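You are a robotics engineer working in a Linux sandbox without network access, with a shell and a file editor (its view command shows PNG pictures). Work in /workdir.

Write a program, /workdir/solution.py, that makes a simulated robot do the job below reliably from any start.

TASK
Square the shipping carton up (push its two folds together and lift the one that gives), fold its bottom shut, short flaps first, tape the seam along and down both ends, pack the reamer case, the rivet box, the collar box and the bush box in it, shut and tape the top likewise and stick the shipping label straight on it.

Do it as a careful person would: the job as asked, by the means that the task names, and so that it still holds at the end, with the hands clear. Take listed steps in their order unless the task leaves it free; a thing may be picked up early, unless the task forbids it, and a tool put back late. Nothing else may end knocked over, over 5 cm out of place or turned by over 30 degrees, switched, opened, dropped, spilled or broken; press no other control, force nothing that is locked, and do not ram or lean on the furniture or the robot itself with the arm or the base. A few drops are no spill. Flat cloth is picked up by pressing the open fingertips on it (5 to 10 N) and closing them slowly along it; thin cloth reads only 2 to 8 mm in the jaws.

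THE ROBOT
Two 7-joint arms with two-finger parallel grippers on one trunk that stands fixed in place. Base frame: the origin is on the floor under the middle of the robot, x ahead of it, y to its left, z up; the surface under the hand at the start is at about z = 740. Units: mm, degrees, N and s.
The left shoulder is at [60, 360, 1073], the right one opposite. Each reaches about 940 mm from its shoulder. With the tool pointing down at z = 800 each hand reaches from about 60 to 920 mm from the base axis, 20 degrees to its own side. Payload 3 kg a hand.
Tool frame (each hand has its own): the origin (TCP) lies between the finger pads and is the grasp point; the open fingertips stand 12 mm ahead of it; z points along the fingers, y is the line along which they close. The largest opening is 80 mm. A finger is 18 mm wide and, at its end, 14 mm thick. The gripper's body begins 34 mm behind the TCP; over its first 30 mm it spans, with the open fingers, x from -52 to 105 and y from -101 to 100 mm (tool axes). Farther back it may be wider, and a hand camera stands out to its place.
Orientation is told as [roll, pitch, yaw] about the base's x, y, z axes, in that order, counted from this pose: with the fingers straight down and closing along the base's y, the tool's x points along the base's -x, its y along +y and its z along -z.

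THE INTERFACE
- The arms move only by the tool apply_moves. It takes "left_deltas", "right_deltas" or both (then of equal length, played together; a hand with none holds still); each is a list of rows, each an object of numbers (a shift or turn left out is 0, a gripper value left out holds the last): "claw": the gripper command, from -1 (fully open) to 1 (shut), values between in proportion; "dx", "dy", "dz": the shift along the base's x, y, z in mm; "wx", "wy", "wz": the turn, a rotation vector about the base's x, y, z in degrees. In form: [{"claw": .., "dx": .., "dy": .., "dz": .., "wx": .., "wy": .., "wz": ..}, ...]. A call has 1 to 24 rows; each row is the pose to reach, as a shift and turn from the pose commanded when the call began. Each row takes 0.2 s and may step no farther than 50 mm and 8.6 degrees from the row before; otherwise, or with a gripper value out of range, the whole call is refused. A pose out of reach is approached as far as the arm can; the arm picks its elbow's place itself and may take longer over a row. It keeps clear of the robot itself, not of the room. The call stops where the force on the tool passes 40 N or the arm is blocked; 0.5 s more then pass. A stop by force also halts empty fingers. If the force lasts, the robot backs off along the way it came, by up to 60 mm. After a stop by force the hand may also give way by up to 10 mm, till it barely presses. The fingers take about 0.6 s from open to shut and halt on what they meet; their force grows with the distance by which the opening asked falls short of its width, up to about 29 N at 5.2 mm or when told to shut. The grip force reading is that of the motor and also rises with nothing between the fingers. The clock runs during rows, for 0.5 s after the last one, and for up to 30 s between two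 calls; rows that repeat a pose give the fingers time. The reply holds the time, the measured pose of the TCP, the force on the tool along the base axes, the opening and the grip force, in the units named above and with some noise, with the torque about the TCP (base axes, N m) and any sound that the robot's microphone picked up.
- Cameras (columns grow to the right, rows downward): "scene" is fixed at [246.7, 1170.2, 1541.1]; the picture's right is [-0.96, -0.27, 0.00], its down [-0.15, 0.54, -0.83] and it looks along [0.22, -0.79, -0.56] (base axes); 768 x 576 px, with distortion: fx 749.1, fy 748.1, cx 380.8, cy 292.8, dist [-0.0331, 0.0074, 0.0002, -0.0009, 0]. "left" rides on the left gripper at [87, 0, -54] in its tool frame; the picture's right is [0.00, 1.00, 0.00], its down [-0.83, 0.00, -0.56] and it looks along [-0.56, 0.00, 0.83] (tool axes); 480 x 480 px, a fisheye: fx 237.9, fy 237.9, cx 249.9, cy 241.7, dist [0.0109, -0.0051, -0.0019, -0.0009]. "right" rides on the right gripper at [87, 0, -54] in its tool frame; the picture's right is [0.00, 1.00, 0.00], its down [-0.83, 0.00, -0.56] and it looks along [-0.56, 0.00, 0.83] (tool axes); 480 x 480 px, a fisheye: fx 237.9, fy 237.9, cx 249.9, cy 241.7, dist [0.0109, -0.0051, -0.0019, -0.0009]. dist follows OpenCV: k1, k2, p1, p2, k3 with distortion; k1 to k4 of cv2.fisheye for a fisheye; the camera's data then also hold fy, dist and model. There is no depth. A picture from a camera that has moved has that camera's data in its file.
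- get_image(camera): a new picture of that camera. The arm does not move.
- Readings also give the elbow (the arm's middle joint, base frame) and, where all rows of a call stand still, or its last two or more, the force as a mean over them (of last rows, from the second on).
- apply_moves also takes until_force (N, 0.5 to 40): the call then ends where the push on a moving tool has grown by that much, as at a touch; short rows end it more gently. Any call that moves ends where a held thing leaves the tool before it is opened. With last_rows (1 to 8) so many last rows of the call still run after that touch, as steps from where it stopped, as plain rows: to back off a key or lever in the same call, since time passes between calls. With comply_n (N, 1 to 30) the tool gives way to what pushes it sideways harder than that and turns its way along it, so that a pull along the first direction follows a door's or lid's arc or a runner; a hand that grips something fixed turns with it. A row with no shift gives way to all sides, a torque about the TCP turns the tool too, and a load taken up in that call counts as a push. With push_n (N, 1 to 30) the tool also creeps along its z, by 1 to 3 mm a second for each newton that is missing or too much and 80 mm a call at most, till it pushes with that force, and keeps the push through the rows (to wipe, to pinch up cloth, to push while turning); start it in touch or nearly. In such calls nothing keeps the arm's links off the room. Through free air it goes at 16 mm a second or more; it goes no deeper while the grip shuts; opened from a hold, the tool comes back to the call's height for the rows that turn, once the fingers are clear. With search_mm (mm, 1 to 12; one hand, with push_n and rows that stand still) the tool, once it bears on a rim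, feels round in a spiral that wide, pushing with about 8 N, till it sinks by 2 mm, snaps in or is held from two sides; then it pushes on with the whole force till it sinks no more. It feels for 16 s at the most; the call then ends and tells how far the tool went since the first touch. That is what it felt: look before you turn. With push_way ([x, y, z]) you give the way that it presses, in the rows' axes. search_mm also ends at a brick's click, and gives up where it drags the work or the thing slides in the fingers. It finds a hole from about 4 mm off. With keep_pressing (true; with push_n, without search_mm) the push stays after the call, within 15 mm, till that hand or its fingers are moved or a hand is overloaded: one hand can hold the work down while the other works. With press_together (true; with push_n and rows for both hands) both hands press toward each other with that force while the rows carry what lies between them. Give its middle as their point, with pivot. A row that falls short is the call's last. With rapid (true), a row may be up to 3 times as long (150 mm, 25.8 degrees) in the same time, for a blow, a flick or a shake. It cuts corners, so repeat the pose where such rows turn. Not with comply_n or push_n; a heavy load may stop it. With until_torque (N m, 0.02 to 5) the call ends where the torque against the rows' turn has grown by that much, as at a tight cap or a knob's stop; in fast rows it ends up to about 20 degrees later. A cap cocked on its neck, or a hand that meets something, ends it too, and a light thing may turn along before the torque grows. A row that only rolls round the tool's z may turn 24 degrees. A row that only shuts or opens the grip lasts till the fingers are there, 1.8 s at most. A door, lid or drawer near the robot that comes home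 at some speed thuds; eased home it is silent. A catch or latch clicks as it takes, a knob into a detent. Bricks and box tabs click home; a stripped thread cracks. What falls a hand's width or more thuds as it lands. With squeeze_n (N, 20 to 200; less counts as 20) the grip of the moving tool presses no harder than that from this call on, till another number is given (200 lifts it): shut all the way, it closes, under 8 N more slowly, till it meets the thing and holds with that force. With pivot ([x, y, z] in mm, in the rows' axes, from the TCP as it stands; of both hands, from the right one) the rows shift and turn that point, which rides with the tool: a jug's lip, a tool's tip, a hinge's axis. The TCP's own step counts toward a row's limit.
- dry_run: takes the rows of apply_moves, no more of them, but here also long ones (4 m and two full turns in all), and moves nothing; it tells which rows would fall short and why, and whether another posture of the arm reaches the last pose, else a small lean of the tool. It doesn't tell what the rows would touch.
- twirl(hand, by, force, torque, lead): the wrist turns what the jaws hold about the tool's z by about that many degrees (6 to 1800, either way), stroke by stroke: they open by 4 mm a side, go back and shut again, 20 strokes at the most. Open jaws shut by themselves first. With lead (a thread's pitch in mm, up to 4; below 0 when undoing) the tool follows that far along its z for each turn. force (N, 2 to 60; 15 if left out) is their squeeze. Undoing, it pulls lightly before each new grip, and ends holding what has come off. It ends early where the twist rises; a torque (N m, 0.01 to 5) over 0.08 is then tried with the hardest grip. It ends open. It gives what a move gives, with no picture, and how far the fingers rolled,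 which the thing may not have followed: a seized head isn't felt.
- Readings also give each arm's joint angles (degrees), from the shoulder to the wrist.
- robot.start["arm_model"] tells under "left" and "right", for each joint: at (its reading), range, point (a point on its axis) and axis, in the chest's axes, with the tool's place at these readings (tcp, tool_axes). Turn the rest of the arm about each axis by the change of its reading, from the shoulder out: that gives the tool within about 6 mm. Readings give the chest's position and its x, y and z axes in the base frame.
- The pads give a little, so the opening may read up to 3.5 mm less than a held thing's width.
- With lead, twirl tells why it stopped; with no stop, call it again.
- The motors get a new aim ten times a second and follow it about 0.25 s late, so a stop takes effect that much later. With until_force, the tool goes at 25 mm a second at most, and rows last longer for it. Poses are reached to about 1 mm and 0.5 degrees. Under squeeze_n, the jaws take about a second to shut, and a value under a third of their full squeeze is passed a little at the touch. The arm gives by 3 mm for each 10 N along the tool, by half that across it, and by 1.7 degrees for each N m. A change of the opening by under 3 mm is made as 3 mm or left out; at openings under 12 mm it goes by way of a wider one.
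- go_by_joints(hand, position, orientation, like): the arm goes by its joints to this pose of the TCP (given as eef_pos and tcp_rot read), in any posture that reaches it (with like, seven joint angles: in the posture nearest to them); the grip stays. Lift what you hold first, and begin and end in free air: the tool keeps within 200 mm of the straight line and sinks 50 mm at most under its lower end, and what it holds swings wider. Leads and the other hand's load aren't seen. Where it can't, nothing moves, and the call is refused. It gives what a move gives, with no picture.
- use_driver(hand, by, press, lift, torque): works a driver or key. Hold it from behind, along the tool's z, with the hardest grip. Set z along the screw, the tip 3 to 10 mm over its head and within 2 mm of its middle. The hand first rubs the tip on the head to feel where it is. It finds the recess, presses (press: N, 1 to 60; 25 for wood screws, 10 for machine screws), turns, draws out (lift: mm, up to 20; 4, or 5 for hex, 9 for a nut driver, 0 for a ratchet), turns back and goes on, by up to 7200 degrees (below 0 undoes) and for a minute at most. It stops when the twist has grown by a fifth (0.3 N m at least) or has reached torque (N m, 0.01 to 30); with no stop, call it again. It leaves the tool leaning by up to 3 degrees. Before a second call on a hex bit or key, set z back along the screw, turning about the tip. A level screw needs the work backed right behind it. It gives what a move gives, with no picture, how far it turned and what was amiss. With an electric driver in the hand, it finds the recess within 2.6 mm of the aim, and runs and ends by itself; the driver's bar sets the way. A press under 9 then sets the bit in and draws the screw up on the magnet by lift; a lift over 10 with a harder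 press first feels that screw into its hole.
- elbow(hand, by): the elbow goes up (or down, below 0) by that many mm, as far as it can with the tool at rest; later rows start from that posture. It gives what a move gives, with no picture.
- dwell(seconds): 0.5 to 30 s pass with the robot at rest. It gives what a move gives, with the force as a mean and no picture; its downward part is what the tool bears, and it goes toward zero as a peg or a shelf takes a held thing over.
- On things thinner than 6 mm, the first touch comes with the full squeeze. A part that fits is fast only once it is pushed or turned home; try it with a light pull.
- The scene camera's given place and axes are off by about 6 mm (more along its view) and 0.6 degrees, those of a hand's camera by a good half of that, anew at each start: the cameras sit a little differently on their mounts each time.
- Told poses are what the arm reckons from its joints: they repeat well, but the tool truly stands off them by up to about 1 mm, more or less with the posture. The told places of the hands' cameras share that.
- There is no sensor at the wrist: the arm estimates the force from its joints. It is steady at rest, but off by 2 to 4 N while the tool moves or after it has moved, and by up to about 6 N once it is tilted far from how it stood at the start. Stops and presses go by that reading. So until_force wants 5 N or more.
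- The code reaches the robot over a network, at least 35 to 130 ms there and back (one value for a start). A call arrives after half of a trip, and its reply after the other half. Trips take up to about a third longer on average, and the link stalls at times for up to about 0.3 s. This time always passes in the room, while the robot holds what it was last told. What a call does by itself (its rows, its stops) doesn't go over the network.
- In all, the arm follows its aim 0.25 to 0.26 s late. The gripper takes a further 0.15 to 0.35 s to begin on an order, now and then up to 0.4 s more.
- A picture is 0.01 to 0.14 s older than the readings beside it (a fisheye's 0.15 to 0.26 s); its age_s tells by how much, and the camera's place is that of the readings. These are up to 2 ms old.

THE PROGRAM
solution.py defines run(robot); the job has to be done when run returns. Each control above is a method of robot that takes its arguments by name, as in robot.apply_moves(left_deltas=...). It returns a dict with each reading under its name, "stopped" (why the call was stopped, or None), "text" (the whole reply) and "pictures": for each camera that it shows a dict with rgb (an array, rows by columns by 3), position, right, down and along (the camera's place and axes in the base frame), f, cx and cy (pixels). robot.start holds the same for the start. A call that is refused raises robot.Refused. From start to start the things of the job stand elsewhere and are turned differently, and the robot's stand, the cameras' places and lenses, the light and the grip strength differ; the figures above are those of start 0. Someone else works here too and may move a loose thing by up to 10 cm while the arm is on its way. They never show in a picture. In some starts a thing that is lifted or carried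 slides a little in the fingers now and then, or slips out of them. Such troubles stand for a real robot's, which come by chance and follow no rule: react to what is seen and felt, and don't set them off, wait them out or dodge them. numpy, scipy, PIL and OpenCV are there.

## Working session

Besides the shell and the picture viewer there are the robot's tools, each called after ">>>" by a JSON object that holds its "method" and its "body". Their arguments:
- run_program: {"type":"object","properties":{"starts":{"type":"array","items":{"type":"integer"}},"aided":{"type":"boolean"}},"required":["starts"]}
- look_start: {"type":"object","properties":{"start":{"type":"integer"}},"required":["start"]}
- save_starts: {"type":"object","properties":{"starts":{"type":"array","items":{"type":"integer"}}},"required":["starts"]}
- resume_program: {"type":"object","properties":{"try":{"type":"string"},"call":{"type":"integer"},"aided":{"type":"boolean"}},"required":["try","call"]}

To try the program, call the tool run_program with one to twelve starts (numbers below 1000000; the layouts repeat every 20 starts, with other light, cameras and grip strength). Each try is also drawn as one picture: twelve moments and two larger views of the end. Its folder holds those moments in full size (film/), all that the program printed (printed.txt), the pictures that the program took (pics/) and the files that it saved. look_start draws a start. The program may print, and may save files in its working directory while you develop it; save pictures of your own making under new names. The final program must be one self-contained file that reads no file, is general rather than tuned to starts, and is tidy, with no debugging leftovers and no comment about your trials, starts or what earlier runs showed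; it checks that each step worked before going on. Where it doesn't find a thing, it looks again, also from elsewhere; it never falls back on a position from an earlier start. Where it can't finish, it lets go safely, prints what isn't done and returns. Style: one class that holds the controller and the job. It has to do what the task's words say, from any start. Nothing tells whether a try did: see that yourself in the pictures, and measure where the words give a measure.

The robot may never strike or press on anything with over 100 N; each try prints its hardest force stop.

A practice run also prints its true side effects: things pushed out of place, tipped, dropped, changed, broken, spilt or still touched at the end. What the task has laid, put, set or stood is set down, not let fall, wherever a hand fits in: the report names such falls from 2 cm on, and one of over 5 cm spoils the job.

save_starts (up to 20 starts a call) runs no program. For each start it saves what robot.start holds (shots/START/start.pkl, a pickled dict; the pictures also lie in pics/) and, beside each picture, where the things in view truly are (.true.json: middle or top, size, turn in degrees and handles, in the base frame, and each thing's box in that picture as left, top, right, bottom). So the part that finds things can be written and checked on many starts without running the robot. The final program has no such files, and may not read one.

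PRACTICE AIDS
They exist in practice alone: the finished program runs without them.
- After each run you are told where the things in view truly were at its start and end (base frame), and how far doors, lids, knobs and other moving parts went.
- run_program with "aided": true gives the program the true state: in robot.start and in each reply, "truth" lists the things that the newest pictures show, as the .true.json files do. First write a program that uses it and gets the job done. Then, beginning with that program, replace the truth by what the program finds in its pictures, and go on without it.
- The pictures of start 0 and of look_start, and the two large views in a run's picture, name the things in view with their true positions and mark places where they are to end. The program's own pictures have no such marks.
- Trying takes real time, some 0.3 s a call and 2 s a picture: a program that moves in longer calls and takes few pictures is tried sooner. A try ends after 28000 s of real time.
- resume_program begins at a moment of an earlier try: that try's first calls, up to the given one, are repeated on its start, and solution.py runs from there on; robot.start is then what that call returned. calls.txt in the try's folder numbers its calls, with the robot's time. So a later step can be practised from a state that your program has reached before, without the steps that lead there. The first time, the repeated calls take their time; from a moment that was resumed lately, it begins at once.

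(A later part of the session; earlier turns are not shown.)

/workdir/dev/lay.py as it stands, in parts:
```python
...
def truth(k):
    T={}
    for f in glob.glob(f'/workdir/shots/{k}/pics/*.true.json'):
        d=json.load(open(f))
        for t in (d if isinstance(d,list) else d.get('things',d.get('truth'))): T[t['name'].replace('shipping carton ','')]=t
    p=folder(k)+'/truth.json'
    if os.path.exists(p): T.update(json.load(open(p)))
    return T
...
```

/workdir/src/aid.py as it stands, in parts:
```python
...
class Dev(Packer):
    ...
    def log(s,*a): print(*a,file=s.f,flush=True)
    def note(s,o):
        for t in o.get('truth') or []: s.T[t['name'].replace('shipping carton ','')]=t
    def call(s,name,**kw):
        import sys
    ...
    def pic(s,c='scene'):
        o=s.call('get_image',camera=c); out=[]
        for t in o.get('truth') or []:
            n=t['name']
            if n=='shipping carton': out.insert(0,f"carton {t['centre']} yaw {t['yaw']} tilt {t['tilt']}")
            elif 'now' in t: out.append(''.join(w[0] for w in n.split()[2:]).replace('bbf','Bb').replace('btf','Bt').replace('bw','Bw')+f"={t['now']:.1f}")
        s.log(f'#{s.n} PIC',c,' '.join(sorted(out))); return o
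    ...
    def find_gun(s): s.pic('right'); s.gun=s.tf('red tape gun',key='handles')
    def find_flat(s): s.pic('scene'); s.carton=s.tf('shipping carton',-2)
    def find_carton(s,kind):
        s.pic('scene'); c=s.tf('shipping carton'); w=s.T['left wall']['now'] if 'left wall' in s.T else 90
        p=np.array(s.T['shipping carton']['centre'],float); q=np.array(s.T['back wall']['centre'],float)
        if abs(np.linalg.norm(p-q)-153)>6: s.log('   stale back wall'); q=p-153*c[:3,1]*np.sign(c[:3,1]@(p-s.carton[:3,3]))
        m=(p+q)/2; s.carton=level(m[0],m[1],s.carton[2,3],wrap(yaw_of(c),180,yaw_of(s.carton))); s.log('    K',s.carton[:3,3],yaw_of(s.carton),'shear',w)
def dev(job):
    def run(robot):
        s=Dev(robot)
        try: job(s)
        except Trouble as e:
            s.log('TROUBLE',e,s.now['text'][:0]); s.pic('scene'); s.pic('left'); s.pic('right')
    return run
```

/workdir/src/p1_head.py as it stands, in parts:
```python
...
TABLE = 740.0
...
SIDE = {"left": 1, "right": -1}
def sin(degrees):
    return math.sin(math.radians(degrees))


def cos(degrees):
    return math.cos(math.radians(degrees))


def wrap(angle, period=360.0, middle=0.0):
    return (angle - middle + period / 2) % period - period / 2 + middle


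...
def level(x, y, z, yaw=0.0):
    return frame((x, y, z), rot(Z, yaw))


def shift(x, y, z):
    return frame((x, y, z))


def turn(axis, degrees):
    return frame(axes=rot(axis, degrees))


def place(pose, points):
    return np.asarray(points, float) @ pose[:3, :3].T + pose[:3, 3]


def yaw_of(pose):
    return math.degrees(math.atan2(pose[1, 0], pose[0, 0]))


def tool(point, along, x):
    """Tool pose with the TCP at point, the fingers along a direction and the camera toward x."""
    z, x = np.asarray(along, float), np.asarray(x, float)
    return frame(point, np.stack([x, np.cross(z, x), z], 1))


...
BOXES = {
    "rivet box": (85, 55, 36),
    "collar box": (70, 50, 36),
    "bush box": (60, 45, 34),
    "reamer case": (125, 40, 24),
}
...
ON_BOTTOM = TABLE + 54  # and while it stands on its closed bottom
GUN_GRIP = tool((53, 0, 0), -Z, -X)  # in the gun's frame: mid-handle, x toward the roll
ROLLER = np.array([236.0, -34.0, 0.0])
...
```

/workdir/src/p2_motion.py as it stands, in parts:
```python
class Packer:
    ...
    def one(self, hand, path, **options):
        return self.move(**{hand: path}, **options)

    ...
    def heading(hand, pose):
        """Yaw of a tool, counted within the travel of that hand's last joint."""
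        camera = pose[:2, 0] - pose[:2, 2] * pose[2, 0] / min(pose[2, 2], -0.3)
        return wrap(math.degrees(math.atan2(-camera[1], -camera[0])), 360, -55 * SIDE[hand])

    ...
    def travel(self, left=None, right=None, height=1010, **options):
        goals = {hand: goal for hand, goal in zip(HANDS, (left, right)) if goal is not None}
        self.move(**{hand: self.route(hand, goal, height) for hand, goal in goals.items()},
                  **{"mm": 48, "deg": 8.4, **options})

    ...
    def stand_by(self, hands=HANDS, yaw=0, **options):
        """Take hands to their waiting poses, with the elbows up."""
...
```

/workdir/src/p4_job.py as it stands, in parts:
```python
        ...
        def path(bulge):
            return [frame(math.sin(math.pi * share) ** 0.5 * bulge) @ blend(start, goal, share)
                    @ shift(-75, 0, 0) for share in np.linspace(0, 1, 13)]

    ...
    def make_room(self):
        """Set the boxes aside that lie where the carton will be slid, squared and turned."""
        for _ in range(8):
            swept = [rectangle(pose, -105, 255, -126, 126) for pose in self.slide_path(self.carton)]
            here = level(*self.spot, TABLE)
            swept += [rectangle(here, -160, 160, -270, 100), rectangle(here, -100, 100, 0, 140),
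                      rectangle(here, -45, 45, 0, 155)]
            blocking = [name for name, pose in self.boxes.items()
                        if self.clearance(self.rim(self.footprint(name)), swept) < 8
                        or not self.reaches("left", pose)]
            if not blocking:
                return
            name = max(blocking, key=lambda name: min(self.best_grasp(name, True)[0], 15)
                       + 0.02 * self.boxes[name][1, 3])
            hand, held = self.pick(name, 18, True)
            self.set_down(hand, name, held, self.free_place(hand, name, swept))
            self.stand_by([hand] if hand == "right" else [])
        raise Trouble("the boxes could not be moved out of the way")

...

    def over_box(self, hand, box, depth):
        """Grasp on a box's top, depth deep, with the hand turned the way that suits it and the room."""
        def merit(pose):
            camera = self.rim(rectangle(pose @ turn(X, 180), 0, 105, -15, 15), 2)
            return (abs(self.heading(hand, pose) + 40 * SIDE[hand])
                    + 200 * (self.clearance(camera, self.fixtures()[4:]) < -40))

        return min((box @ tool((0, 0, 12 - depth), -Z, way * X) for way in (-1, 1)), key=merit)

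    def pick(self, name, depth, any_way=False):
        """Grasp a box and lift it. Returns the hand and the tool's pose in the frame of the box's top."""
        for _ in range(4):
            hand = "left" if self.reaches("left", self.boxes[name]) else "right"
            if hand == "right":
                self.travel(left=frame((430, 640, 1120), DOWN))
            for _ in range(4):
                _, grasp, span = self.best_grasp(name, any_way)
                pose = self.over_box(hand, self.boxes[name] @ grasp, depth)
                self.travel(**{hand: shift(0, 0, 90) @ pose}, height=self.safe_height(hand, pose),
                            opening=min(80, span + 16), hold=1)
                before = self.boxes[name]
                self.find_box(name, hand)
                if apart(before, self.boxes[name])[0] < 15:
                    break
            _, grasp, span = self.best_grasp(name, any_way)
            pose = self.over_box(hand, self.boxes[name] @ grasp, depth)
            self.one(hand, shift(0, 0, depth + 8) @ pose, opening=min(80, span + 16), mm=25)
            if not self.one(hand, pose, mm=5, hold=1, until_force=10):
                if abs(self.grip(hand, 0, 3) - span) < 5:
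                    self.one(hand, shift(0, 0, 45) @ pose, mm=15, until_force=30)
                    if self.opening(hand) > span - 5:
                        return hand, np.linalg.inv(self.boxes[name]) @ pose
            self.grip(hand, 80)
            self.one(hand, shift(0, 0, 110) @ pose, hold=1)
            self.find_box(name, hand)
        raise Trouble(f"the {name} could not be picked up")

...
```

```bash
cd /workdir; cat dev/lay.py; python3 -c "
import sys; sys.path.insert(0,'dev')
from lay import *
t=truth(16)
for k,v in (t.items() if isinstance(t,dict) else [(x['name'],x) for x in t]): print(k,{a:b for a,b in v.items() if a not in('name','box')})
"
```

```text
import json,glob,os,numpy as np
def folder(k): return sorted(glob.glob(f'/workdir/runs/03[456]_start{k}'))[-1]
def truth(k):
    T={}
    for f in glob.glob(f'/workdir/shots/{k}/pics/*.true.json'):
        d=json.load(open(f))
        for t in (d if isinstance(d,list) else d.get('things',d.get('truth'))): T[t['name'].replace('shipping carton ','')]=t
    p=folder(k)+'/truth.json'
    if os.path.exists(p): T.update(json.load(open(p)))
    return T
def pics(k): return [f for f in sorted(glob.glob(folder(k)+'/pics/*.png')) if '/000_' not in f]
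shipping carton {'centre': [502.0, -30.0, 742.0], 'size': [210.0, 101.0, 4.0], 'yaw': -90.0, 'tilt': 0, 'foot_top_z': [740.0, 743.0]}
reamer case {'centre': [722.0, -3.0, 752.0], 'size': [125.0, 40.0, 24.0], 'yaw': -104.0, 'tilt': 0, 'foot_top_z': [740.0, 764.0]}
inside {'top': [457.0, -30.0, 818.0], 'size': [198.0, 138.0], 'yaw': -90.0}
rivet box {'centre': [564.0, 312.0, 758.0], 'size': [85.0, 55.0, 36.0], 'yaw': -18.0, 'tilt': 0, 'foot_top_z': [740.0, 776.0]}
collar box {'centre': [654.0, 226.0, 758.0], 'size': [70.0, 50.0, 36.0], 'yaw': -5.0, 'tilt': 0, 'foot_top_z': [740.0, 776.0]}
bush box {'centre': [416.0, 327.0, 757.0], 'size': [60.0, 45.0, 34.0], 'yaw': -97.0, 'tilt': 0, 'foot_top_z': [740.0, 774.0]}
shipping label {'centre': [727.0, -385.0, 815.0], 'size': [76.0, 114.0, 0.0], 'yaw': -90.0, 'tilt': 0, 'foot_top_z': [814.0, 816.0]}
back top flap {'centre': [591.0, -180.0, 751.0], 'handles': [[621.0, -180.0, 751.0]], 'moves': 'turns', 'axis': [0.0, 1.0, 0.0], 'pivot': [553.0, -180.0, 751.0], 'now': 0.0, 'shut_open': [90.0, 0.0]}
label feeder {'centre': [753.0, -385.0, 777.0], 'size': [120.0, 118.0, 75.0], 'yaw': -90.0, 'tilt': 0, 'foot_top_z': [740.0, 815.0]}
back wall {'centre': [502.0, -180.0, 751.0], 'moves': 'turns', 'axis': [-1.0, 0.0, 0.0], 'pivot': [502.0, -285.0, 749.0], 'now': 178.0, 'shut_open': [90.0, 0.0]}
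red tray {'centre': [647.0, 600.0, 757.0], 'size': [175.0, 175.0, 35.0], 'yaw': -90.0, 'tilt': 0, 'foot_top_z': [740.0, 775.0]}
red tape gun {'centre': [511.0, -475.0, 769.0], 'size': [307.0, 125.0, 58.0], 'yaw': 0.0, 'tilt': 0, 'foot_top_z': [740.0, 798.0], 'handles': [[417.0, -492.0, 769.0]]}
green tray {'centre': [442.0, 603.0, 757.0], 'size': [175.0, 175.0, 35.0], 'yaw': -90.0, 'tilt': 0, 'foot_top_z': [740.0, 775.0]}
back bottom flap {'centre': [413.0, -180.0, 751.0], 'handles': [[383.0, -214.0, 751.0]], 'moves': 'turns', 'axis': [0.0, -1.0, 0.0], 'pivot': [451.0, -180.0, 751.0], 'now': 0.0, 'shut_open': [90.0, 0.0]}
front top flap {'centre': [591.0, -30.0, 742.0], 'handles': [[621.0, -30.0, 742.0]], 'moves': 'turns', 'axis': [0.0, -1.0, 0.0], 'pivot': [553.0, -30.0, 742.0], 'now': 0.0, 'shut_open': [90.0, 0.0]}
leaflet {'centre': [881.0, -35.0, 873.0], 'size': [420.0, 193.0, 265.0], 'yaw': -90.0, 'tilt': 0, 'foot_top_z': [740.0, 1005.0]}
left wall {'centre': [502.0, 0.0, 748.0], 'moves': 'turns', 'axis': [-1.0, 0.0, 0.0], 'pivot': [502.0, -75.0, 749.0], 'now': 2.0, 'shut_open': [90.0, 0.0]}
left top flap {'centre': [587.0, 0.0, 748.0], 'handles': [[617.0, 0.0, 748.0]], 'moves': 'turns', 'axis': [0.0, 1.0, -0.03], 'pivot': [549.0, 0.0, 748.0], 'now': 0.0, 'shut_open': [90.0, 0.0]}
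front bottom flap {'centre': [413.0, -30.0, 742.0], 'handles': [[383.0, 4.0, 742.0]], 'moves': 'turns', 'axis': [0.0, 1.0, 0.0], 'pivot': [451.0, -30.0, 742.0], 'now': 0.0, 'shut_open': [90.0, 0.0]}
left bottom flap {'centre': [417.0, 0.0, 748.0], 'handles': [[387.0, -24.0, 749.0]], 'moves': 'turns', 'axis': [0.0, -1.0, 0.03], 'pivot': [455.0, 0.0, 748.0], 'now': 0.0, 'shut_open': [90.0, 0.0]}
right wall {'centre': [502.0, -210.0, 744.0], 'moves': 'turns', 'axis': [-1.0, 0.0, 0.0], 'pivot': [502.0, -135.0, 743.0], 'now': 2.0, 'shut_open': [90.0, 0.0]}
right top flap {'centre': [587.0, -210.0, 744.0], 'handles': [[617.0, -210.0, 744.0]], 'moves': 'turns', 'axis': [0.0, -1.0, 0.03], 'pivot': [549.0, -210.0, 744.0], 'now': -0.0, 'shut_open': [90.0, 0.0]}
right bottom flap {'centre': [417.0, -210.0, 744.0], 'handles': [[387.0, -186.0, 744.0]], 'moves': 'turns', 'axis': [0.0, 1.0, -0.03], 'pivot': [455.0, -210.0, 744.0], 'now': -0.0, 'shut_open': [90.0, 0.0]}
```

```bash
cd /workdir; cat > dev/chk1.py <<'EOF'
import sys; sys.path.insert(0,'/workdir/dev')
from lay import *
exec(open('/workdir/src/p1_head.py').read())
for k in range(20):
    T=truth(k); L=T.get('leaflet')
    if not L: print(k,'no leaflet'); continue
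    lf=level(*L['centre'][:2],740,L['yaw']+90)@shift(-L['size'][1]/2,0,0)
    out=[]
    for n,(l,w,h) in BOXES.items():
        if n not in T: out.append('?'); continue
        b=level(*T[n]['centre'][:2],740+h,T[n]['yaw'])
        best=-1e9
        for way in(-1,1):
            p=np.linalg.inv(lf)@b@tool((0,0,2),-Z,way*X)
            pts=place(p,[(x,y,-34) for x in(-20,20) for y in(-101,101)]+[(105,15,-48),(105,-15,-48),(-52,0,-46)])
            c=np.where(abs(pts[:,1])<220,(0.73*pts[:,2]-pts[:,0])*0.81,99).min()
            best=max(best,c)
        out.append(f"{n[:3]}({b[0,3]:.0f},{b[1,3]:.0f},{T[n]['yaw']:.0f}) {best:.0f}")
    print(k,f"lf {lf[0,3]:.0f},{lf[1,3]:.0f},{L['yaw']+90:.0f}",*out)
EOF
python3 dev/chk1.py
```

```text
0 lf 848,136,0 riv(483,490,35) 99 col(728,250,88) 57 bus(656,422,131) 99 rea(762,32,-178) 70
1 lf 675,114,-7 riv(280,281,-52) 308 col(592,346,5) 99 bus(379,450,-23) 99 rea(430,303,146) 99
2 lf 737,55,4 riv(438,159,101) 195 col(526,186,-107) 123 bus(456,360,-80) 99 rea(593,319,-127) 86
3 lf 684,15,0 riv(389,286,-100) 99 col(243,345,-82) 99 bus(592,274,96) 99 rea(592,120,67) 29
4 no leaflet
5 lf 827,5,-2 riv(572,-14,167) 214 col(620,143,136) 147 bus(455,328,78) 99 rea(434,62,56) 277
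6 lf 734,-35,0 riv(408,181,128) 99 col(636,186,132) 99 bus(507,168,-17) 99 rea(657,74,139) 32
7 no leaflet
8 lf 684,49,2 riv(367,171,75) 212 col(485,438,-164) 99 bus(439,277,-52) 99 rea(549,213,46) 71
9 lf 790,31,-2 riv(529,349,178) 99 col(534,244,-62) 99 bus(415,234,104) 99 rea(626,129,-179) 136
10 lf 750,10,12 riv(421,272,112) 99 col(565,241,65) 75 bus(425,373,178) 99 rea(553,458,-26) 99
11 lf 847,-3,-1 riv(434,351,-25) 99 col(737,242,79) 57 bus(646,155,-19) 99 rea(616,282,-1) 99
12 no leaflet
13 lf 681,9,-4 riv(309,338,-95) 99 col(494,333,39) 99 bus(392,192,166) 99 rea(537,205,18) 99
14 lf 638,64,-1 riv(578,226,-101) 10 col(308,158,-179) 276 bus(329,259,126) 99 rea(457,288,-137) 99
15 lf 684,15,0 riv(355,185,-12) 99 col(431,399,-66) 99 bus(553,153,5) 99 rea(606,31,-27) 47
16 lf 784,-35,0 riv(564,312,-18) 99 col(654,226,-5) 99 bus(416,327,-97) 99 rea(722,-3,-104) 3
17 lf 643,-39,-2 riv(341,49,167) 255 col(389,264,-48) 99 bus(541,223,17) 89 rea(564,84,-72) 20
18 lf 695,-71,1 riv(544,151,-99) 84 col(365,202,81) 99 bus(469,248,-94) 99 rea(625,-40,-93) 9
19 lf 704,40,-8 riv(332,197,-38) 304 col(526,371,-50) 99 bus(339,395,139) 99 rea(582,239,-124) 75
```

```bash
cd /workdir/src; python3 - <<'EOF'
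s=open('p4_job.py').read()
s=s.replace('''            self.stand_by([hand] if hand == "right" else [])
''','''            if hand == "right":
                self.stand_by([hand])
''')
old=s[s.index('    def over_box('):s.index('    def pick(')]
new='''    def off_leaflet(self, pose):
        """Room between the hand and the leaning leaflet."""
        x, y, z = place(np.linalg.inv(self.leaflet) @ pose, HAND_CORNERS).T
        return np.where(np.abs(y) < 225, 0.59 * z - 0.81 * x, np.inf).min()

    def over_box(self, hand, box, depth):
        """Grasp on a box's top, depth deep, with the hand turned the way that suits it and the room."""
        def cost(option):
            pose, lean = option
            return (abs(self.heading(hand, pose) + 40 * SIDE[hand]) + 2 * abs(lean)
                    + 30 * max(0, 12 - self.off_leaflet(pose @ turn(X, lean))))

        return min(((box @ tool((0, 0, 12 - depth + abs(lean) / 3), -Z, way * X), lean)
                    for way in (-1, 1) for lean in (0, -5, 5, -10, 10)), key=cost)

'''
s=s.replace(old,new)
s=s.replace('''                pose = self.over_box(hand, self.boxes[name] @ grasp, depth)
                self.travel(''','''                pose, _ = self.over_box(hand, self.boxes[name] @ grasp, depth)
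                self.travel(''')
s=s.replace('''            pose = self.over_box(hand, self.boxes[name] @ grasp, depth)
            self.one(hand, shift(0, 0, depth + 8) @ pose, opening=min(80, span + 16), mm=25)
            if not self.one(hand, pose, mm=5, hold=1, until_force=10):
''','''            pose, lean = self.over_box(hand, self.boxes[name] @ grasp, depth)
            self.one(hand, shift(0, 0, depth + 8) @ pose @ turn(X, lean), opening=min(80, span + 16), mm=25)
            if not self.one(hand, pose @ turn(X, lean), mm=5, hold=1, until_force=10):
''')
open('p4_job.py','w').write(s)
s=open('p1_head.py').read()
s=s.replace('''GUN_GRIP =''','''HAND_CORNERS = [(x, y, z) for x, half, z in ((-20, 101, -34), (20, 101, -34), (105, 15, -48), (-52, 15, -46))
                for y in (-half, half)]
GUN_GRIP =''')
open('p1_head.py','w').write(s)
EOF
./mk
```

```text
(no output)
```

>>> {"method": "run_program", "body": {"starts": [16], "aided": true}}

```text
start 16: the program ran to its end; ended at 73 s after 42 calls; force stops 0; side effects: none; picture: runs/038_start16/film.png
truly, at the start (base frame, mm): shipping carton middle [502.0, -30.0, 742.0], turned -90.0 degrees; reamer case middle [722.0, -3.0, 752.0], turned -104.0 degrees; shipping carton inside top [457.0, -30.0, 818.0], turned -90.0 degrees; rivet box middle [564.0, 312.0, 758.0], turned -18.0 degrees; collar box middle [654.0, 226.0, 758.0], turned -5.0 degrees; bush box middle [416.0, 327.0, 757.0], turned -97.0 degrees; shipping label middle [727.0, -385.0, 815.0], turned -90.0 degrees; shipping carton back top flap middle [591.0, -180.0, 751.0], turned to 0.0 degrees (shut 90.0, open 0.0); label feeder middle [753.0, -385.0, 777.0], turned -90.0 degrees; shipping carton back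 wall middle [502.0, -180.0, 751.0], turned to 178.0 degrees (shut 90.0, open 0.0); red tray middle [647.0, 600.0, 757.0], turned -90.0 degrees; red tape gun middle [511.0, -475.0, 769.0], turned 0.0 degrees; green tray middle [442.0, 603.0, 757.0], turned -90.0 degrees; shipping carton back bottom flap middle [413.0, -180.0, 751.0], turned to 0.0 degrees (shut 90.0, open 0.0); shipping carton front top flap middle [591.0, -30.0, 742.0], turned to 0.0 degrees (shut 90.0, open 0.0); leaflet middle [881.0, -35.0, 873.0], turned -90.0 degrees
truly, at the end (base frame, mm): reamer case middle [631.0, 404.0, 752.0], turned 0.0 degrees; shipping carton inside top [640.0, 68.0, 818.0], turned -87.0 degrees; rivet box middle [564.0, 312.0, 758.0], turned -18.0 degrees; collar box middle [654.0, 226.0, 758.0], turned -5.0 degrees; bush box middle [416.0, 327.0, 757.0], turned -97.0 degrees; shipping label middle [727.0, -385.0, 815.0], turned -90.0 degrees; shipping carton back bottom flap middle [602.0, -84.0, 751.0], turned to 0.0 degrees (shut 90.0, open 0.0); shipping carton back wall middle [691.0, -80.0, 751.0], turned to 178.0 degrees (shut 90.0, open 0.0); shipping carton front bottom flap middle [595.0, 66.0, 742.0], turned to 0.4 degrees (shut 90.0, open 0.0); shipping carton left bottom flap middle [598.0, 96.0, 748.0], turned to -0.0 degrees (shut 90.0, open 0.0); shipping carton left wall middle [683.0, 100.0, 748.0], turned to 2.0 degrees (shut 90.0, open 0.0); shipping carton back top flap middle [780.0, -76.0, 752.0], turned to -1.2 degrees (shut 90.0, open 0.0); shipping carton front top flap middle [773.0, 74.0, 742.0], turned to 1.1 degrees (shut 90.0, open 0.0); shipping carton left top flap middle [768.0, 103.0, 749.0], turned to -0.6 degrees (shut 90.0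, open 0.0); leaflet middle [911.0, -30.0, 873.0], turned -88.0 degrees; label feeder middle [753.0, -385.0, 777.0], turned -90.0 degrees
truly, parts that move: shipping carton back top flap turns from 90 (shut) to 0 (open) degrees: 0 at the start, -1.3 to 0.5 on the way, -1.2 at the end; shipping carton back wall turns from 90 (shut) to 0 (open) degrees: 178 at the start, 178 to 178 on the way, 178 at the end; shipping carton back bottom flap turns from 90 (shut) to 0 (open) degrees: 0 at the start, 0 to 0.5 on the way, 0 at the end; shipping carton front top flap turns from 90 (shut) to 0 (open) degrees: 0 at the start, 0 to 1.1 on the way, 1.1 at the end; shipping carton front bottom flap turns from 90 (shut) to 0 (open) degrees: 0 at the start, 0 to 0.4 on the way, 0.4 at the end; shipping carton left top flap turns from 90 (shut) to 0 (open) degrees: 0 at the start, -0.7 to 0 on the way, -0.6 at the end; shipping carton left wall turns from 90 (shut) to 0 (open) degrees: 2 at the start, 2 to 2 on the way, 2 at the end; shipping carton left bottom flap turns from 90 (shut) to 0 (open) degrees: 0 at the start, 0 to 0 on the way, -0 at the end
```

```bash
cd /workdir; ./lg 038 200 | tail -32
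```

```text
#13 PIC left Bb=0.0 Bt=0.0 Bw=178.0 ltf=0.0 lw=2.0
 reamer case [631.0, 404.0, 752.0] 0.0 0
#14 t=25.6 stand_by L [480 340 1060] [0 0 0] F[1 1 0] o56 R [480 -340 1060] [0 0 0] F[1 0 0] o80 
#15 t=29.4 slide_flat R [502 -105 777] [0 0 90] F[0 0 0] o80 
#16 t=31.8 slide_flat R [502 -105 765] [0 0 90] F[0 1 1] o80 stopped in row 9 (right hand): the force on the tool changed by as much as was asked; the commanded pose now lies on the row's line, as far
#17 t=35.3 slide_flat R [559 -74 765] [0 0 90] F[-2 -1 2] o80 
#18 t=36.4 slide_flat R [560 -75 824] [0 0 90] F[0 0 -1] o80 
#19 PIC scene Bb=0.0 Bt=0.5 Bw=178.0 fbf=0.0 ftf=0.0 lbf=0.0 ltf=0.0 lw=2.0
#20 t=38.6 slide_flat R [502 -105 777] [0 0 90] F[0 1 1] o80 
#21 t=41.1 slide_flat R [502 -105 765] [0 0 90] F[-1 0 0] o80 stopped in row 10 (right hand): the force on the tool changed by as much as was asked; the commanded pose now lies on the row's line, as f
#22 t=44.5 slide_flat R [560 -75 765] [0 0 90] F[-2 0 2] o80 
#23 t=45.5 slide_flat R [560 -75 824] [0 0 90] F[0 1 -1] o80 
#24 PIC scene Bb=0.5 Bt=0.5 Bw=178.0 fbf=0.1 ftf=0.0 lbf=0.0 ltf=0.0 lw=2.0
#25 t=47.7 slide_flat R [502 -105 777] [0 0 90] F[0 0 0] o80 
#26 t=50.1 slide_flat R [502 -104 765] [0 0 90] F[-1 1 1] o80 stopped in row 9 (right hand): the force on the tool changed by as much as was asked; the commanded pose now lies on the row's line, as fa
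#27 t=53.5 slide_flat R [559 -76 765] [0 0 90] F[-1 -1 3] o80 
#28 t=54.5 slide_flat R [560 -76 823] [0 0 90] F[0 0 -2] o80 
#29 PIC scene Bb=0.5 Bt=0.5 Bw=178.0 fbf=0.1 ftf=0.1 lbf=0.0 ltf=0.0 lw=2.0
#30 t=56.7 slide_flat R [502 -106 776] [0 0 90] F[-1 0 1] o80 
#31 t=59.2 slide_flat R [502 -106 765] [0 0 90] F[0 0 4] o80 stopped in row 10 (right hand): the force on the tool changed by as much as was asked; the commanded pose now lies on the row's line, as fa
#32 t=62.6 slide_flat R [560 -74 765] [0 0 90] F[-3 -1 6] o80 
#33 t=63.6 slide_flat R [560 -75 823] [0 0 90] F[0 0 0] o80 
#34 PIC scene Bb=0.3 Bt=0.1 Bw=178.0 fbf=0.1 ftf=0.1 lbf=0.0 ltf=0.0 lw=2.0
#35 t=65.8 slide_flat R [502 -106 777] [0 0 90] F[0 0 0] o80 
#36 t=68.5 slide_flat R [502 -104 764] [0 0 90] F[-2 -1 3] o80 stopped in row 11 (right hand): the force on the tool changed by as much as was asked; the commanded pose now lies on the row's line, as 
#37 t=72.0 slide_flat R [558 -76 764] [0 0 90] F[-5 -3 6] o79 
#38 t=73.0 slide_flat R [560 -76 822] [0 0 90] F[0 2 -1] o80 
#39 PIC scene Bb=0.0 Bt=-1.2 Bw=178.0 fbf=0.4 ftf=1.1 lbf=-0.0 ltf=-0.6 lw=2.0
TROUBLE the flat carton could not be slid to the working spot 
#40 PIC scene Bb=0.0 Bt=-1.2 Bw=178.0 fbf=0.4 ftf=1.1 lbf=-0.0 ltf=-0.6 lw=2.0
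#41 PIC left Bb=0.0 Bt=-1.2 Bw=178.0 fbf=0.4 ftf=1.1 lbf=-0.0 ltf=-0.6 lw=2.0
#42 PIC right Bb=0.0 Bt=-1.2 Bw=178.0 fbf=0.4 ftf=1.1 lbf=-0.0 ltf=-0.6 lw=2.0
```

```bash
cd /workdir/src; python3 - <<'EOF'
s=open('aid.py').read()
s=s.replace('''        for t in o.get('truth') or []: s.T[t['name'].replace('shipping carton ','')]=t
''','''        if o.get('truth'): s.fresh={t['name'].replace('shipping carton ',''):t for t in o['truth']}; s.T.update(s.fresh)
''')
old=s[s.index('    def find_flat(s)'):s.index('def dev(job)')]
new='''    def find_flat(s):
        s.pic('scene'); M={'shipping carton':(0,0),'back wall':(150,0),'front top flap':(0,89),'front bottom flap':(0,-89),'back top flap':(150,89),'back bottom flap':(150,-89),'left wall':(-30,0),'left top flap':(-30,85),'left bottom flap':(-30,-85)}
        a=np.array([complex(*M[n]) for n in M if n in s.fresh]); b=np.array([complex(*s.fresh[n]['centre'][:2]) for n in M if n in s.fresh])
        r=np.sum((b-b.mean())*np.conj(a-a.mean())); r/=abs(r); o=b.mean()-r*a.mean(); s.carton=level(o.real,o.imag,TABLE,np.degrees(np.angle(r))); s.log('    F',s.carton[:3,3],yaw_of(s.carton))
    def find_carton(s,kind):
        s.pic('scene'); F=s.fresh; w=F['left wall']['now'] if 'left wall' in F else 180-F['back wall']['now'] if 'back wall' in F else 90
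        C={n:np.array(F[n]['centre'][:2],float) for n in('shipping carton','back wall','left wall','right wall') if n in F}
        if 'shipping carton' in C and 'back wall' in C: m=(C['shipping carton']+C['back wall'])/2; yaw=F['shipping carton']['yaw']
        elif 'left wall' in C and 'right wall' in C: m=(C['left wall']+C['right wall'])/2; d=C['left wall']-C['right wall']; yaw=math.degrees(math.atan2(d[1],d[0]))
        else:
            s.log('   only',list(C)); n='shipping carton' if 'shipping carton' in C else 'back wall'
            yaw=F[n]['yaw'] if 'yaw' in F[n] else math.degrees(math.atan2(F[n]['axis'][1],F[n]['axis'][0]))+90
            v=np.array([-sin(yaw),cos(yaw)]); m=C[n]-76.5*v*np.sign(v@(C[n]-s.carton[:2,3]))
        s.carton=level(m[0],m[1],s.carton[2,3],wrap(yaw,180,yaw_of(s.carton))); s.log('    K',s.carton[:3,3],yaw_of(s.carton),'shear',w)
'''
s=s.replace(old,new)
open('aid.py','w').write(s)
EOF
./mk
```

```text
(no output)
```

>>> {"method": "run_program", "body": {"starts": [16], "aided": true}}

```text
start 16: the program ran to its end; ended at 313 s after 135 calls; force stops 0; side effects: none; picture: runs/039_start16/film.png
truly, at the start (base frame, mm): shipping carton middle [502.0, -30.0, 742.0], turned -90.0 degrees; reamer case middle [722.0, -3.0, 752.0], turned -104.0 degrees; shipping carton inside top [457.0, -30.0, 818.0], turned -90.0 degrees; rivet box middle [564.0, 312.0, 758.0], turned -18.0 degrees; collar box middle [654.0, 226.0, 758.0], turned -5.0 degrees; bush box middle [416.0, 327.0, 757.0], turned -97.0 degrees; shipping label middle [727.0, -385.0, 815.0], turned -90.0 degrees; shipping carton back top flap middle [591.0, -180.0, 751.0], turned to 0.0 degrees (shut 90.0, open 0.0); label feeder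 middle [753.0, -385.0, 777.0], turned -90.0 degrees; shipping carton back wall middle [502.0, -180.0, 751.0], turned to 178.0 degrees (shut 90.0, open 0.0); red tray middle [647.0, 600.0, 757.0], turned -90.0 degrees; red tape gun middle [511.0, -475.0, 769.0], turned 0.0 degrees; green tray middle [442.0, 603.0, 757.0], turned -90.0 degrees; shipping carton back bottom flap middle [413.0, -180.0, 751.0], turned to 0.0 degrees (shut 90.0, open 0.0); shipping carton front top flap middle [591.0, -30.0, 742.0], turned to 0.0 degrees (shut 90.0, open 0.0); leaflet middle [881.0, -35.0, 873.0], turned -90.0 degrees
truly, at the end (base frame, mm): shipping carton middle [560.0, 78.0, 792.0], turned -1.0 degrees; reamer case middle [630.0, 403.0, 752.0], turned 0.0 degrees; shipping carton inside top [559.0, 1.0, 748.0], turned -1.0 degrees; rivet box middle [564.0, 312.0, 758.0], turned -18.0 degrees; collar box middle [654.0, 226.0, 758.0], turned -5.0 degrees; bush box middle [416.0, 327.0, 757.0], turned -97.0 degrees; shipping label middle [727.0, -385.0, 815.0], turned -90.0 degrees; shipping carton front top flap middle [560.0, 77.0, 881.0], turned to 1.2 degrees (shut 90.0, open 0.0); shipping carton back top flap middle [561.0, -76.0, 881.0], turned to 0.6 degrees (shut 90.0, open 0.0); shipping carton back wall middle [561.0, -76.0, 792.0], turned to 91.3 degrees (shut 90.0, open 0.0); shipping carton front bottom flap middle [559.0, 39.0, 742.0], turned to 90.2 degrees (shut 90.0, open 0.0); shipping carton back bottom flap middle [562.0, -38.0, 742.0], turned to 90.1 degrees (shut 90.0, open 0.0); shipping carton left top flap middle [454.0, 2.0, 877.0], turned to 0.1 degrees (shut 90.0, open 0.0); shipping carton right top flap middle [667.0, 0.0, 877.0], turned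 to 0.1 degrees (shut 90.0, open 0.0); shipping carton left wall middle [454.0, 2.0, 792.0], turned to 88.7 degrees (shut 90.0, open 0.0); shipping carton right wall middle [667.0, 0.0, 792.0], turned to 88.7 degrees (shut 90.0, open 0.0)
truly, parts that move: shipping carton back top flap turns from 90 (shut) to 0 (open) degrees: 0 at the start, -1.8 to 1.5 on the way, 0.6 at the end; shipping carton back wall turns from 90 (shut) to 0 (open) degrees: 178 at the start, 45.2 to 178 on the way, 91.3 at the end; shipping carton back bottom flap turns from 90 (shut) to 0 (open) degrees: 0 at the start, -89.7 to 90.3 on the way, 90.1 at the end; shipping carton front top flap turns from 90 (shut) to 0 (open) degrees: 0 at the start, -0.5 to 2.8 on the way, 1.2 at the end; shipping carton front bottom flap turns from 90 (shut) to 0 (open) degrees: 0 at the start, -91.2 to 90.3 on the way, 90.2 at the end; shipping carton left top flap turns from 90 (shut) to 0 (open) degrees: 0 at the start, 0 to 0.1 on the way, 0.1 at the end; shipping carton left wall turns from 90 (shut) to 0 (open) degrees: 2 at the start, 2 to 134.8 on the way, 88.7 at the end; shipping carton left bottom flap turns from 90 (shut) to 0 (open) degrees: 0 at the start, 0 to 102.6 on the way, 89.9 at the end
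```

```bash
cd /workdir; ./lg 039 190 | tail -n +15 | cut -c1-190 | awk 'NR>28' | head -110
```

```text
#36 t=73.0 square L [553 98 832] [0 0 -89] F[1 7 1] o60 R [556 -267 754] [0 0 91] F[-1 -6 -2] o60 
#37 t=75.2 square L [553 87 855] [0 0 -89] F[1 7 1] o60 R [556 -257 803] [0 0 91] F[0 -5 -2] o60 
#38 t=80.0 square L [554 -1 937] [0 -23 -89] F[1 3 4] o60 R [555 -171 885] [0 -18 91] F[1 -1 -1] o60 
#39 t=100.7 square L [553 -2 937] [0 -23 -89] F[1 2 3] o60 R [555 -171 884] [0 -18 91] F[-1 -1 0] o60 
#40 t=105.3 square L [552 117 760] [0 -37 -89] F[1 0 0] o60 R [555 -133 897] [0 0 91] F[1 -1 0] o60 
#41 t=107.3 square R [555 -189 892] [0 0 91] F[0 0 0] o60 
#42 t=109.1 square L [551 142 760] [0 -37 -89] F[1 0 0] o60 
#43 PIC scene Bt=0.4 Bw=88.2 fbf=0.0 ftf=0.0 lbf=0.0 ltf=0.0 lw=91.8 rbf=-0.0 rtf=0.1 rw=91.8
#44 t=112.5 tip_over L [550 139 844] [55 -30 -125] F[0 1 1] o60 R [554 -166 845] [-55 -30 126] F[1 1 0] o60 
#45 t=113.5 tip_over L [550 119 844] [55 -30 -125] F[0 1 1] o60 R [554 -147 844] [-55 -30 126] F[0 -1 -1] o60 
#46 t=115.8 tip_over L [550 110 844] [55 -30 -124] F[0 9 2] o60 R [553 -137 844] [-54 -30 126] F[1 -10 0] o60 
#47 t=119.8 tip_over L [587 124 877] [-54 -30 -55] F[0 10 1] o60 R [587 -123 878] [54 -30 55] F[1 -8 -2] o60 
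#48 t=121.2 tip_over L [587 124 868] [-54 -30 -55] F[0 10 4] o60 R [588 -123 868] [54 -30 55] F[0 -10 -1] o60 
#49 t=122.8 tip_over L [586 154 867] [-54 -30 -55] F[0 0 1] o60 R [586 -152 868] [55 -30 55] F[1 0 -3] o60 
#50 t=123.8 tip_over L [586 183 918] [-54 -30 -55] F[1 0 1] o60 R [587 -183 918] [55 -30 55] F[0 0 -2] o60 
#51 t=126.7 stand_by L [480 340 1060] [0 0 -90] F[1 -1 0] o40 R [480 -340 1060] [0 0 90] F[0 0 1] o40 
#52 PIC scene Bb=0.0 carton [484.0, -1.0, 866.0] yaw -90.0 tilt 90 fbf=0.0 lbf=0.0 ltf=0.0 lw=90.7 rbf=-0.0 rtf=0.1 rw=90.7
 K [561.5 0. 866. ] -90.2677353387022 shear 90.7
#53 t=129.9 stand_up R [638 0 979] [0 0 90] F[0 0 0] o40 
#54 t=131.9 stand_up R [638 0 979] [0 0 90] F[0 1 0] o3 
#55 t=135.3 stand_up R [560 -76 979] [0 0 0] F[1 0 -1] o3 
#56 t=136.9 stand_up R [560 -76 979] [0 0 0] F[1 1 -1] o30 
#57 t=137.9 stand_up R [560 -76 1039] [0 0 0] F[0 1 -1] o30 
#58 PIC scene Bb=-0.2 Bt=0.6 Bw=90.5 carton [561.0, 77.0, 866.0] yaw -180.0 tilt 90 fbf=0.0 lbf=0.0 lw=89.5 rbf=-0.0 rtf=0.1 rw=89.5
#59 PIC scene Bb=-0.2 Bt=0.6 Bw=90.5 carton [561.0, 77.0, 866.0] yaw -180.0 tilt 90 fbf=0.0 lbf=0.0 lw=89.5 rbf=-0.0 rtf=0.1 rw=89.5
 K [560.5 0. 866. ] 0.0 shear 89.5
#60 t=141.8 spread L [560 57 996] [0 -35 -90] F[0 1 0] o60 R [560 -56 995] [0 -35 90] F[0 1 0] o60 
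#61 t=147.2 spread L [560 130 933] [0 -35 -90] F[0 -1 5] o60 R [561 -130 934] [0 -35 90] F[0 0 3] o60 
#62 t=149.2 spread L [560 167 1014] [0 -35 -90] F[0 0 1] o60 R [560 -167 1014] [0 -35 90] F[0 1 -1] o60 
#63 PIC scene Bb=-49.4 Bt=0.8 Bw=90.5 carton [561.0, 77.0, 866.0] yaw -180.0 tilt 90 fbf=-50.3 ftf=-0.0 lbf=0.0 lw=89.5 rbf=-0.0 rw=89.5
 K [561. 0. 866.] 0.0 shear 89.5
#64 t=151.9 fold_short_flaps L [387 -1 988] [0 -30 -90] F[1 0 1] o80 R [735 2 988] [0 -30 90] F[0 0 -1] o80 
#65 t=157.3 fold_short_flaps L [448 -2 921] [1 -30 -90] F[-2 0 6] o80 R [674 1 922] [0 -30 90] F[2 0 5] o80 
#66 t=159.1 fold_short_flaps L [448 -2 921] [1 -30 -90] F[-2 0 6] o80 R [674 1 922] [0 -30 90] F[2 0 5] o80 
#67 t=160.7 fold_short_flaps L [433 -1 1027] [0 -30 -90] F[0 -1 1] o80 R [689 1 1028] [0 -30 90] F[0 0 -2] o80 
#68 t=162.9 fold_long_flaps L [561 169 963] [0 -55 -90] F[0 -1 2] o80 
#69 t=164.7 fold_long_flaps L [560 147 943] [0 -55 -90] F[0 1 2] o80 R [561 -33 984] [0 -10 90] F[0 0 -1] o80 
#70 t=166.9 fold_long_flaps R [561 -34 925] [0 -10 90] F[-3 -1 11] o80 
#71 t=170.3 fold_long_flaps L [561 41 951] [0 -55 -90] F[0 6 5] o80 
#72 t=173.7 fold_long_flaps R [561 -147 943] [0 -55 90] F[0 0 -2] o80 
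#73 t=175.1 fold_long_flaps L [561 35 933] [0 -55 -90] F[0 2 8] o80 
#74 t=178.9 fold_long_flaps R [561 -35 933] [0 -55 90] F[-1 -1 6] o80 
#75 t=183.5 fold_long_flaps L [561 35 933] [0 -55 -90] F[0 2 7] o80 R [561 -35 933] [0 -55 90] F[0 -1 6] o80 
#76 t=185.5 fold_long_flaps L [561 106 1003] [0 -55 -90] F[0 0 2] o80 R [561 -106 1003] [0 -55 91] F[0 0 0] o80 
#77 t=188.1 stand_by L [480 340 1060] [0 0 -50] F[1 -2 0] o80 R [480 -340 1060] [0 0 50] F[0 -1 0] o80 
#78 PIC scene Bb=50.4 Bt=0.2 Bw=91.4 carton [563.0, 79.0, 866.0] yaw -180.0 tilt 90 fbf=51.2 ftf=1.6 lbf=88.0 rbf=88.0 rw=88.6
#79 t=191.4 take_gun R [505 -492 958] [0 0 0] F[-2 0 0] o56 
#80 PIC right Bb=50.4 carton [563.0, 79.0, 866.0] yaw -180.0 tilt 90 fbf=51.2 ftf=1.6 lbf=88.0 rbf=88.0 rw=88.6
#81 t=192.9 take_gun R [470 -493 814] [0 0 0] F[-1 0 0] o56 
#82 t=195.5 take_gun R [470 -492 769] [0 0 0] F[0 -1 0] o56 
#83 t=197.7 take_gun R [470 -492 769] [0 0 0] F[1 -1 1] o22 
#84 t=200.3 take_gun R [470 -492 999] [0 1 0] F[0 -1 -5] o22 
#85 t=204.9 feel_roller R [562 -190 949] [90 80 0] F[0 0 -6] o22 
#86 t=208.6 feel_roller R [562 -190 937] [90 80 0] F[1 0 -5] o22 stopped in row 15 (right hand): the force on the tool changed by as much as was asked; the commanded pose now lies on the row
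#87 t=209.7 feel_roller L [480 341 1060] [0 0 -50] F[0 -2 0] o80 R [561 -190 937] [90 80 0] F[1 0 -3] o22 
#88 t=211.3 feel_roller R [561 -190 1136] [90 80 0] F[1 0 -6] o22 
#89 PIC scene Bb=50.4 Bt=0.2 Bw=91.4 carton [563.0, 79.0, 866.0] yaw -180.0 tilt 90 fbf=51.2 lbf=88.0 lw=88.6 rbf=88.0 rw=88.6
 K [562. 2.5 866. ] 0.0 shear 88.6
#90 t=214.3 run_tape L [513 1 991] [0 -30 -50] F[0 0 2] o60 
#91 t=215.9 run_tape L [513 1 945] [0 -30 -50] F[-1 2 7] o60 
#92 t=217.9 run_tape L [513 1 934] [0 -31 -50] F[-1 -1 16] o59 
#93 t=220.9 run_tape R [708 3 1058] [87 84 -2] F[1 0 -5] o22 
#94 t=223.5 run_tape R [680 1 1059] [89 82 -2] F[7 1 -6] o23 heard: rip
#95 t=226.1 run_tape R [681 2 1098] [88 82 -2] F[5 -1 -6] o23 heard: rip
#96 t=228.5 run_tape R [675 3 1116] [89 82 -1] F[3 -1 -2] o22 
#97 t=230.9 run_tape R [612 2 1117] [89 80 -1] F[3 1 2] o22 heard: rip, rip
#98 t=233.7 run_tape L [562 61 950] [0 -50 -90] F[0 1 2] o60 
#99 t=235.5 run_tape L [562 61 933] [0 -51 -90] F[-3 0 19] o80 
#100 t=240.9 run_tape R [388 2 1090] [90 49 0] F[2 -1 -1] o22 heard: rip, rip, rip, rip
#101 t=242.1 run_tape R [360 3 1087] [90 48 0] F[2 1 -1] o22 heard: rip
#102 t=247.6 run_tape R [277 2 1014] [90 19 0] F[1 1 -5] o22 
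#103 t=250.0 run_tape R [265 2 976] [90 10 0] F[1 0 -6] o22 
#104 t=252.0 run_tape R [270 2 975] [90 11 0] F[-8 1 -5] o22 heard: rip
#105 t=255.0 run_tape R [271 3 931] [90 11 0] F[-7 0 -4] o22 heard: rip, rip
#106 t=256.6 run_tape R [313 2 999] [90 34 0] F[0 1 -6] o22 
#107 t=258.0 run_tape R [336 2 1018] [90 44 0] F[0 0 -6] o22 
#108 t=259.2 run_tape R [355 2 1030] [90 51 0] F[-1 -1 -6] o22 heard: snap
#109 t=261.4 run_tape R [365 2 1137] [90 65 0] F[0 1 -6] o22 
#110 t=264.0 run_tape L [561 166 1050] [0 -50 -90] F[1 1 0] o80 R [540 -228 1151] [90 85 0] F[1 0 -5] o22 
#111 t=268.8 return_gun R [470 -492 785] [0 0 0] F[0 -1 -4] o22 
#112 t=270.4 return_gun R [469 -493 769] [0 -1 0] F[0 1 1] o22 
#113 t=272.0 return_gun R [470 -492 768] [0 0 0] F[-1 1 0] o56 
#114 t=273.8 return_gun R [470 -492 969] [0 0 0] F[-1 -1 -1] o56 
#115 PIC scene Bb=90.2 Bw=91.3 carton [563.0, 79.0, 866.0] yaw -179.0 tilt 90 fbf=90.3 ftf=1.7 lbf=90.0 lw=88.7 rbf=90.0 rw=88.7
#116 t=277.3 run L [369 0 1000] [0 0 0] F[1 0 1] o80 
#117 PIC left Bb=90.2 Bt=0.6 Bw=91.3 carton [563.0, 79.0, 866.0] yaw -179.0 tilt 90 fbf=90.3 lbf=90.0 rbf=90.0 rtf=0.1 rw=88.7
#118 t=280.8 stand_by L [479 341 1060] [0 0 -90] F[0 -1 -1] o60 R [480 -340 1060] [0 0 90] F[0 0 0] o60 
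#119 t=282.8 stand_by R [480 -340 1060] [0 0 90] F[-1 1 -1] o60 
#120 PIC scene Bb=90.2 Bt=0.6 Bw=91.3 carton [563.0, 79.0, 866.0] yaw -179.0 tilt 90 fbf=90.3 ftf=1.7 lbf=90.0 rbf=90.0 rw=88.7
 K [563. 2.5 866. ] 1.0 shear 88.7
#121 t=285.8 tip_over L [559 126 882] [55 -30 -124] F[-1 -1 1] o60 R [564 -121 883] [-55 -30 126] F[-1 1 -1] o60 
#122 t=286.8 tip_over L [560 106 882] [55 -30 -124] F[0 1 2] o60 R [563 -100 883] [-55 -30 126] F[0 0 -1] o60 
#123 t=289.0 tip_over L [560 96 882] [55 -30 -124] F[0 8 2] o60 R [563 -91 882] [-55 -30 126] F[0 -7 -1] o60 
#124 t=293.0 tip_over L [597 94 859] [-54 -30 -55] F[0 9 2] o60 R [598 -93 860] [54 -30 55] F[0 -9 -2] o60 
#125 t=294.4 tip_over L [597 93 851] [-54 -30 -55] F[0 9 4] o60 R [598 -94 851] [54 -30 55] F[0 -9 2] o60 
#126 t=296.1 tip_over L [596 124 850] [-54 -30 -55] F[0 0 2] o60 R [596 -123 850] [54 -30 55] F[1 0 -1] o60 
#127 t=297.2 tip_over L [596 154 900] [-54 -30 -55] F[0 0 2] o60 R [596 -153 900] [54 -30 55] F[1 0 0] o60 
#128 t=300.6 tip_over L [553 124 849] [55 -30 -126] F[0 0 2] o60 R [553 -123 850] [-55 -30 125] F[-1 -1 0] o60 
#129 t=301.6 tip_over L [553 104 849] [55 -30 -125] F[0 0 0] o60 R [553 -103 850] [-55 -30 125] F[1 0 -1] o60 
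#130 t=303.8 tip_over L [553 94 849] [54 -30 -125] F[0 10 2] o60 R [554 -93 849] [-55 -30 125] F[0 -8 0] o60 
#131 t=307.8 tip_over L [562 94 830] [-55 -30 -55] F[0 6 2] o60 R [563 -93 830] [54 -30 55] F[2 -9 -2] o60 
#132 t=309.3 tip_over L [562 94 821] [-55 -30 -55] F[-1 9 2] o60 R [563 -93 822] [54 -30 55] F[2 -8 1] o60 
#133 t=310.9 tip_over L [561 124 821] [-55 -30 -55] F[0 1 2] o60 R [561 -123 821] [55 -30 55] F[1 1 -2] o60 
#134 t=312.6 tip_over L [561 153 870] [-55 -30 -55] F[0 0 2] o60 R [561 -152 871] [55 -30 55] F[0 0 -1] o60 
#135 PIC scene Bb=90.1 Bt=0.6 Bw=91.3 carton [560.0, 78.0, 792.0] yaw -1.0 tilt 90 fbf=90.2 ftf=1.2 ltf=0.1 lw=88.7 rtf=0.1 rw=88.7
```

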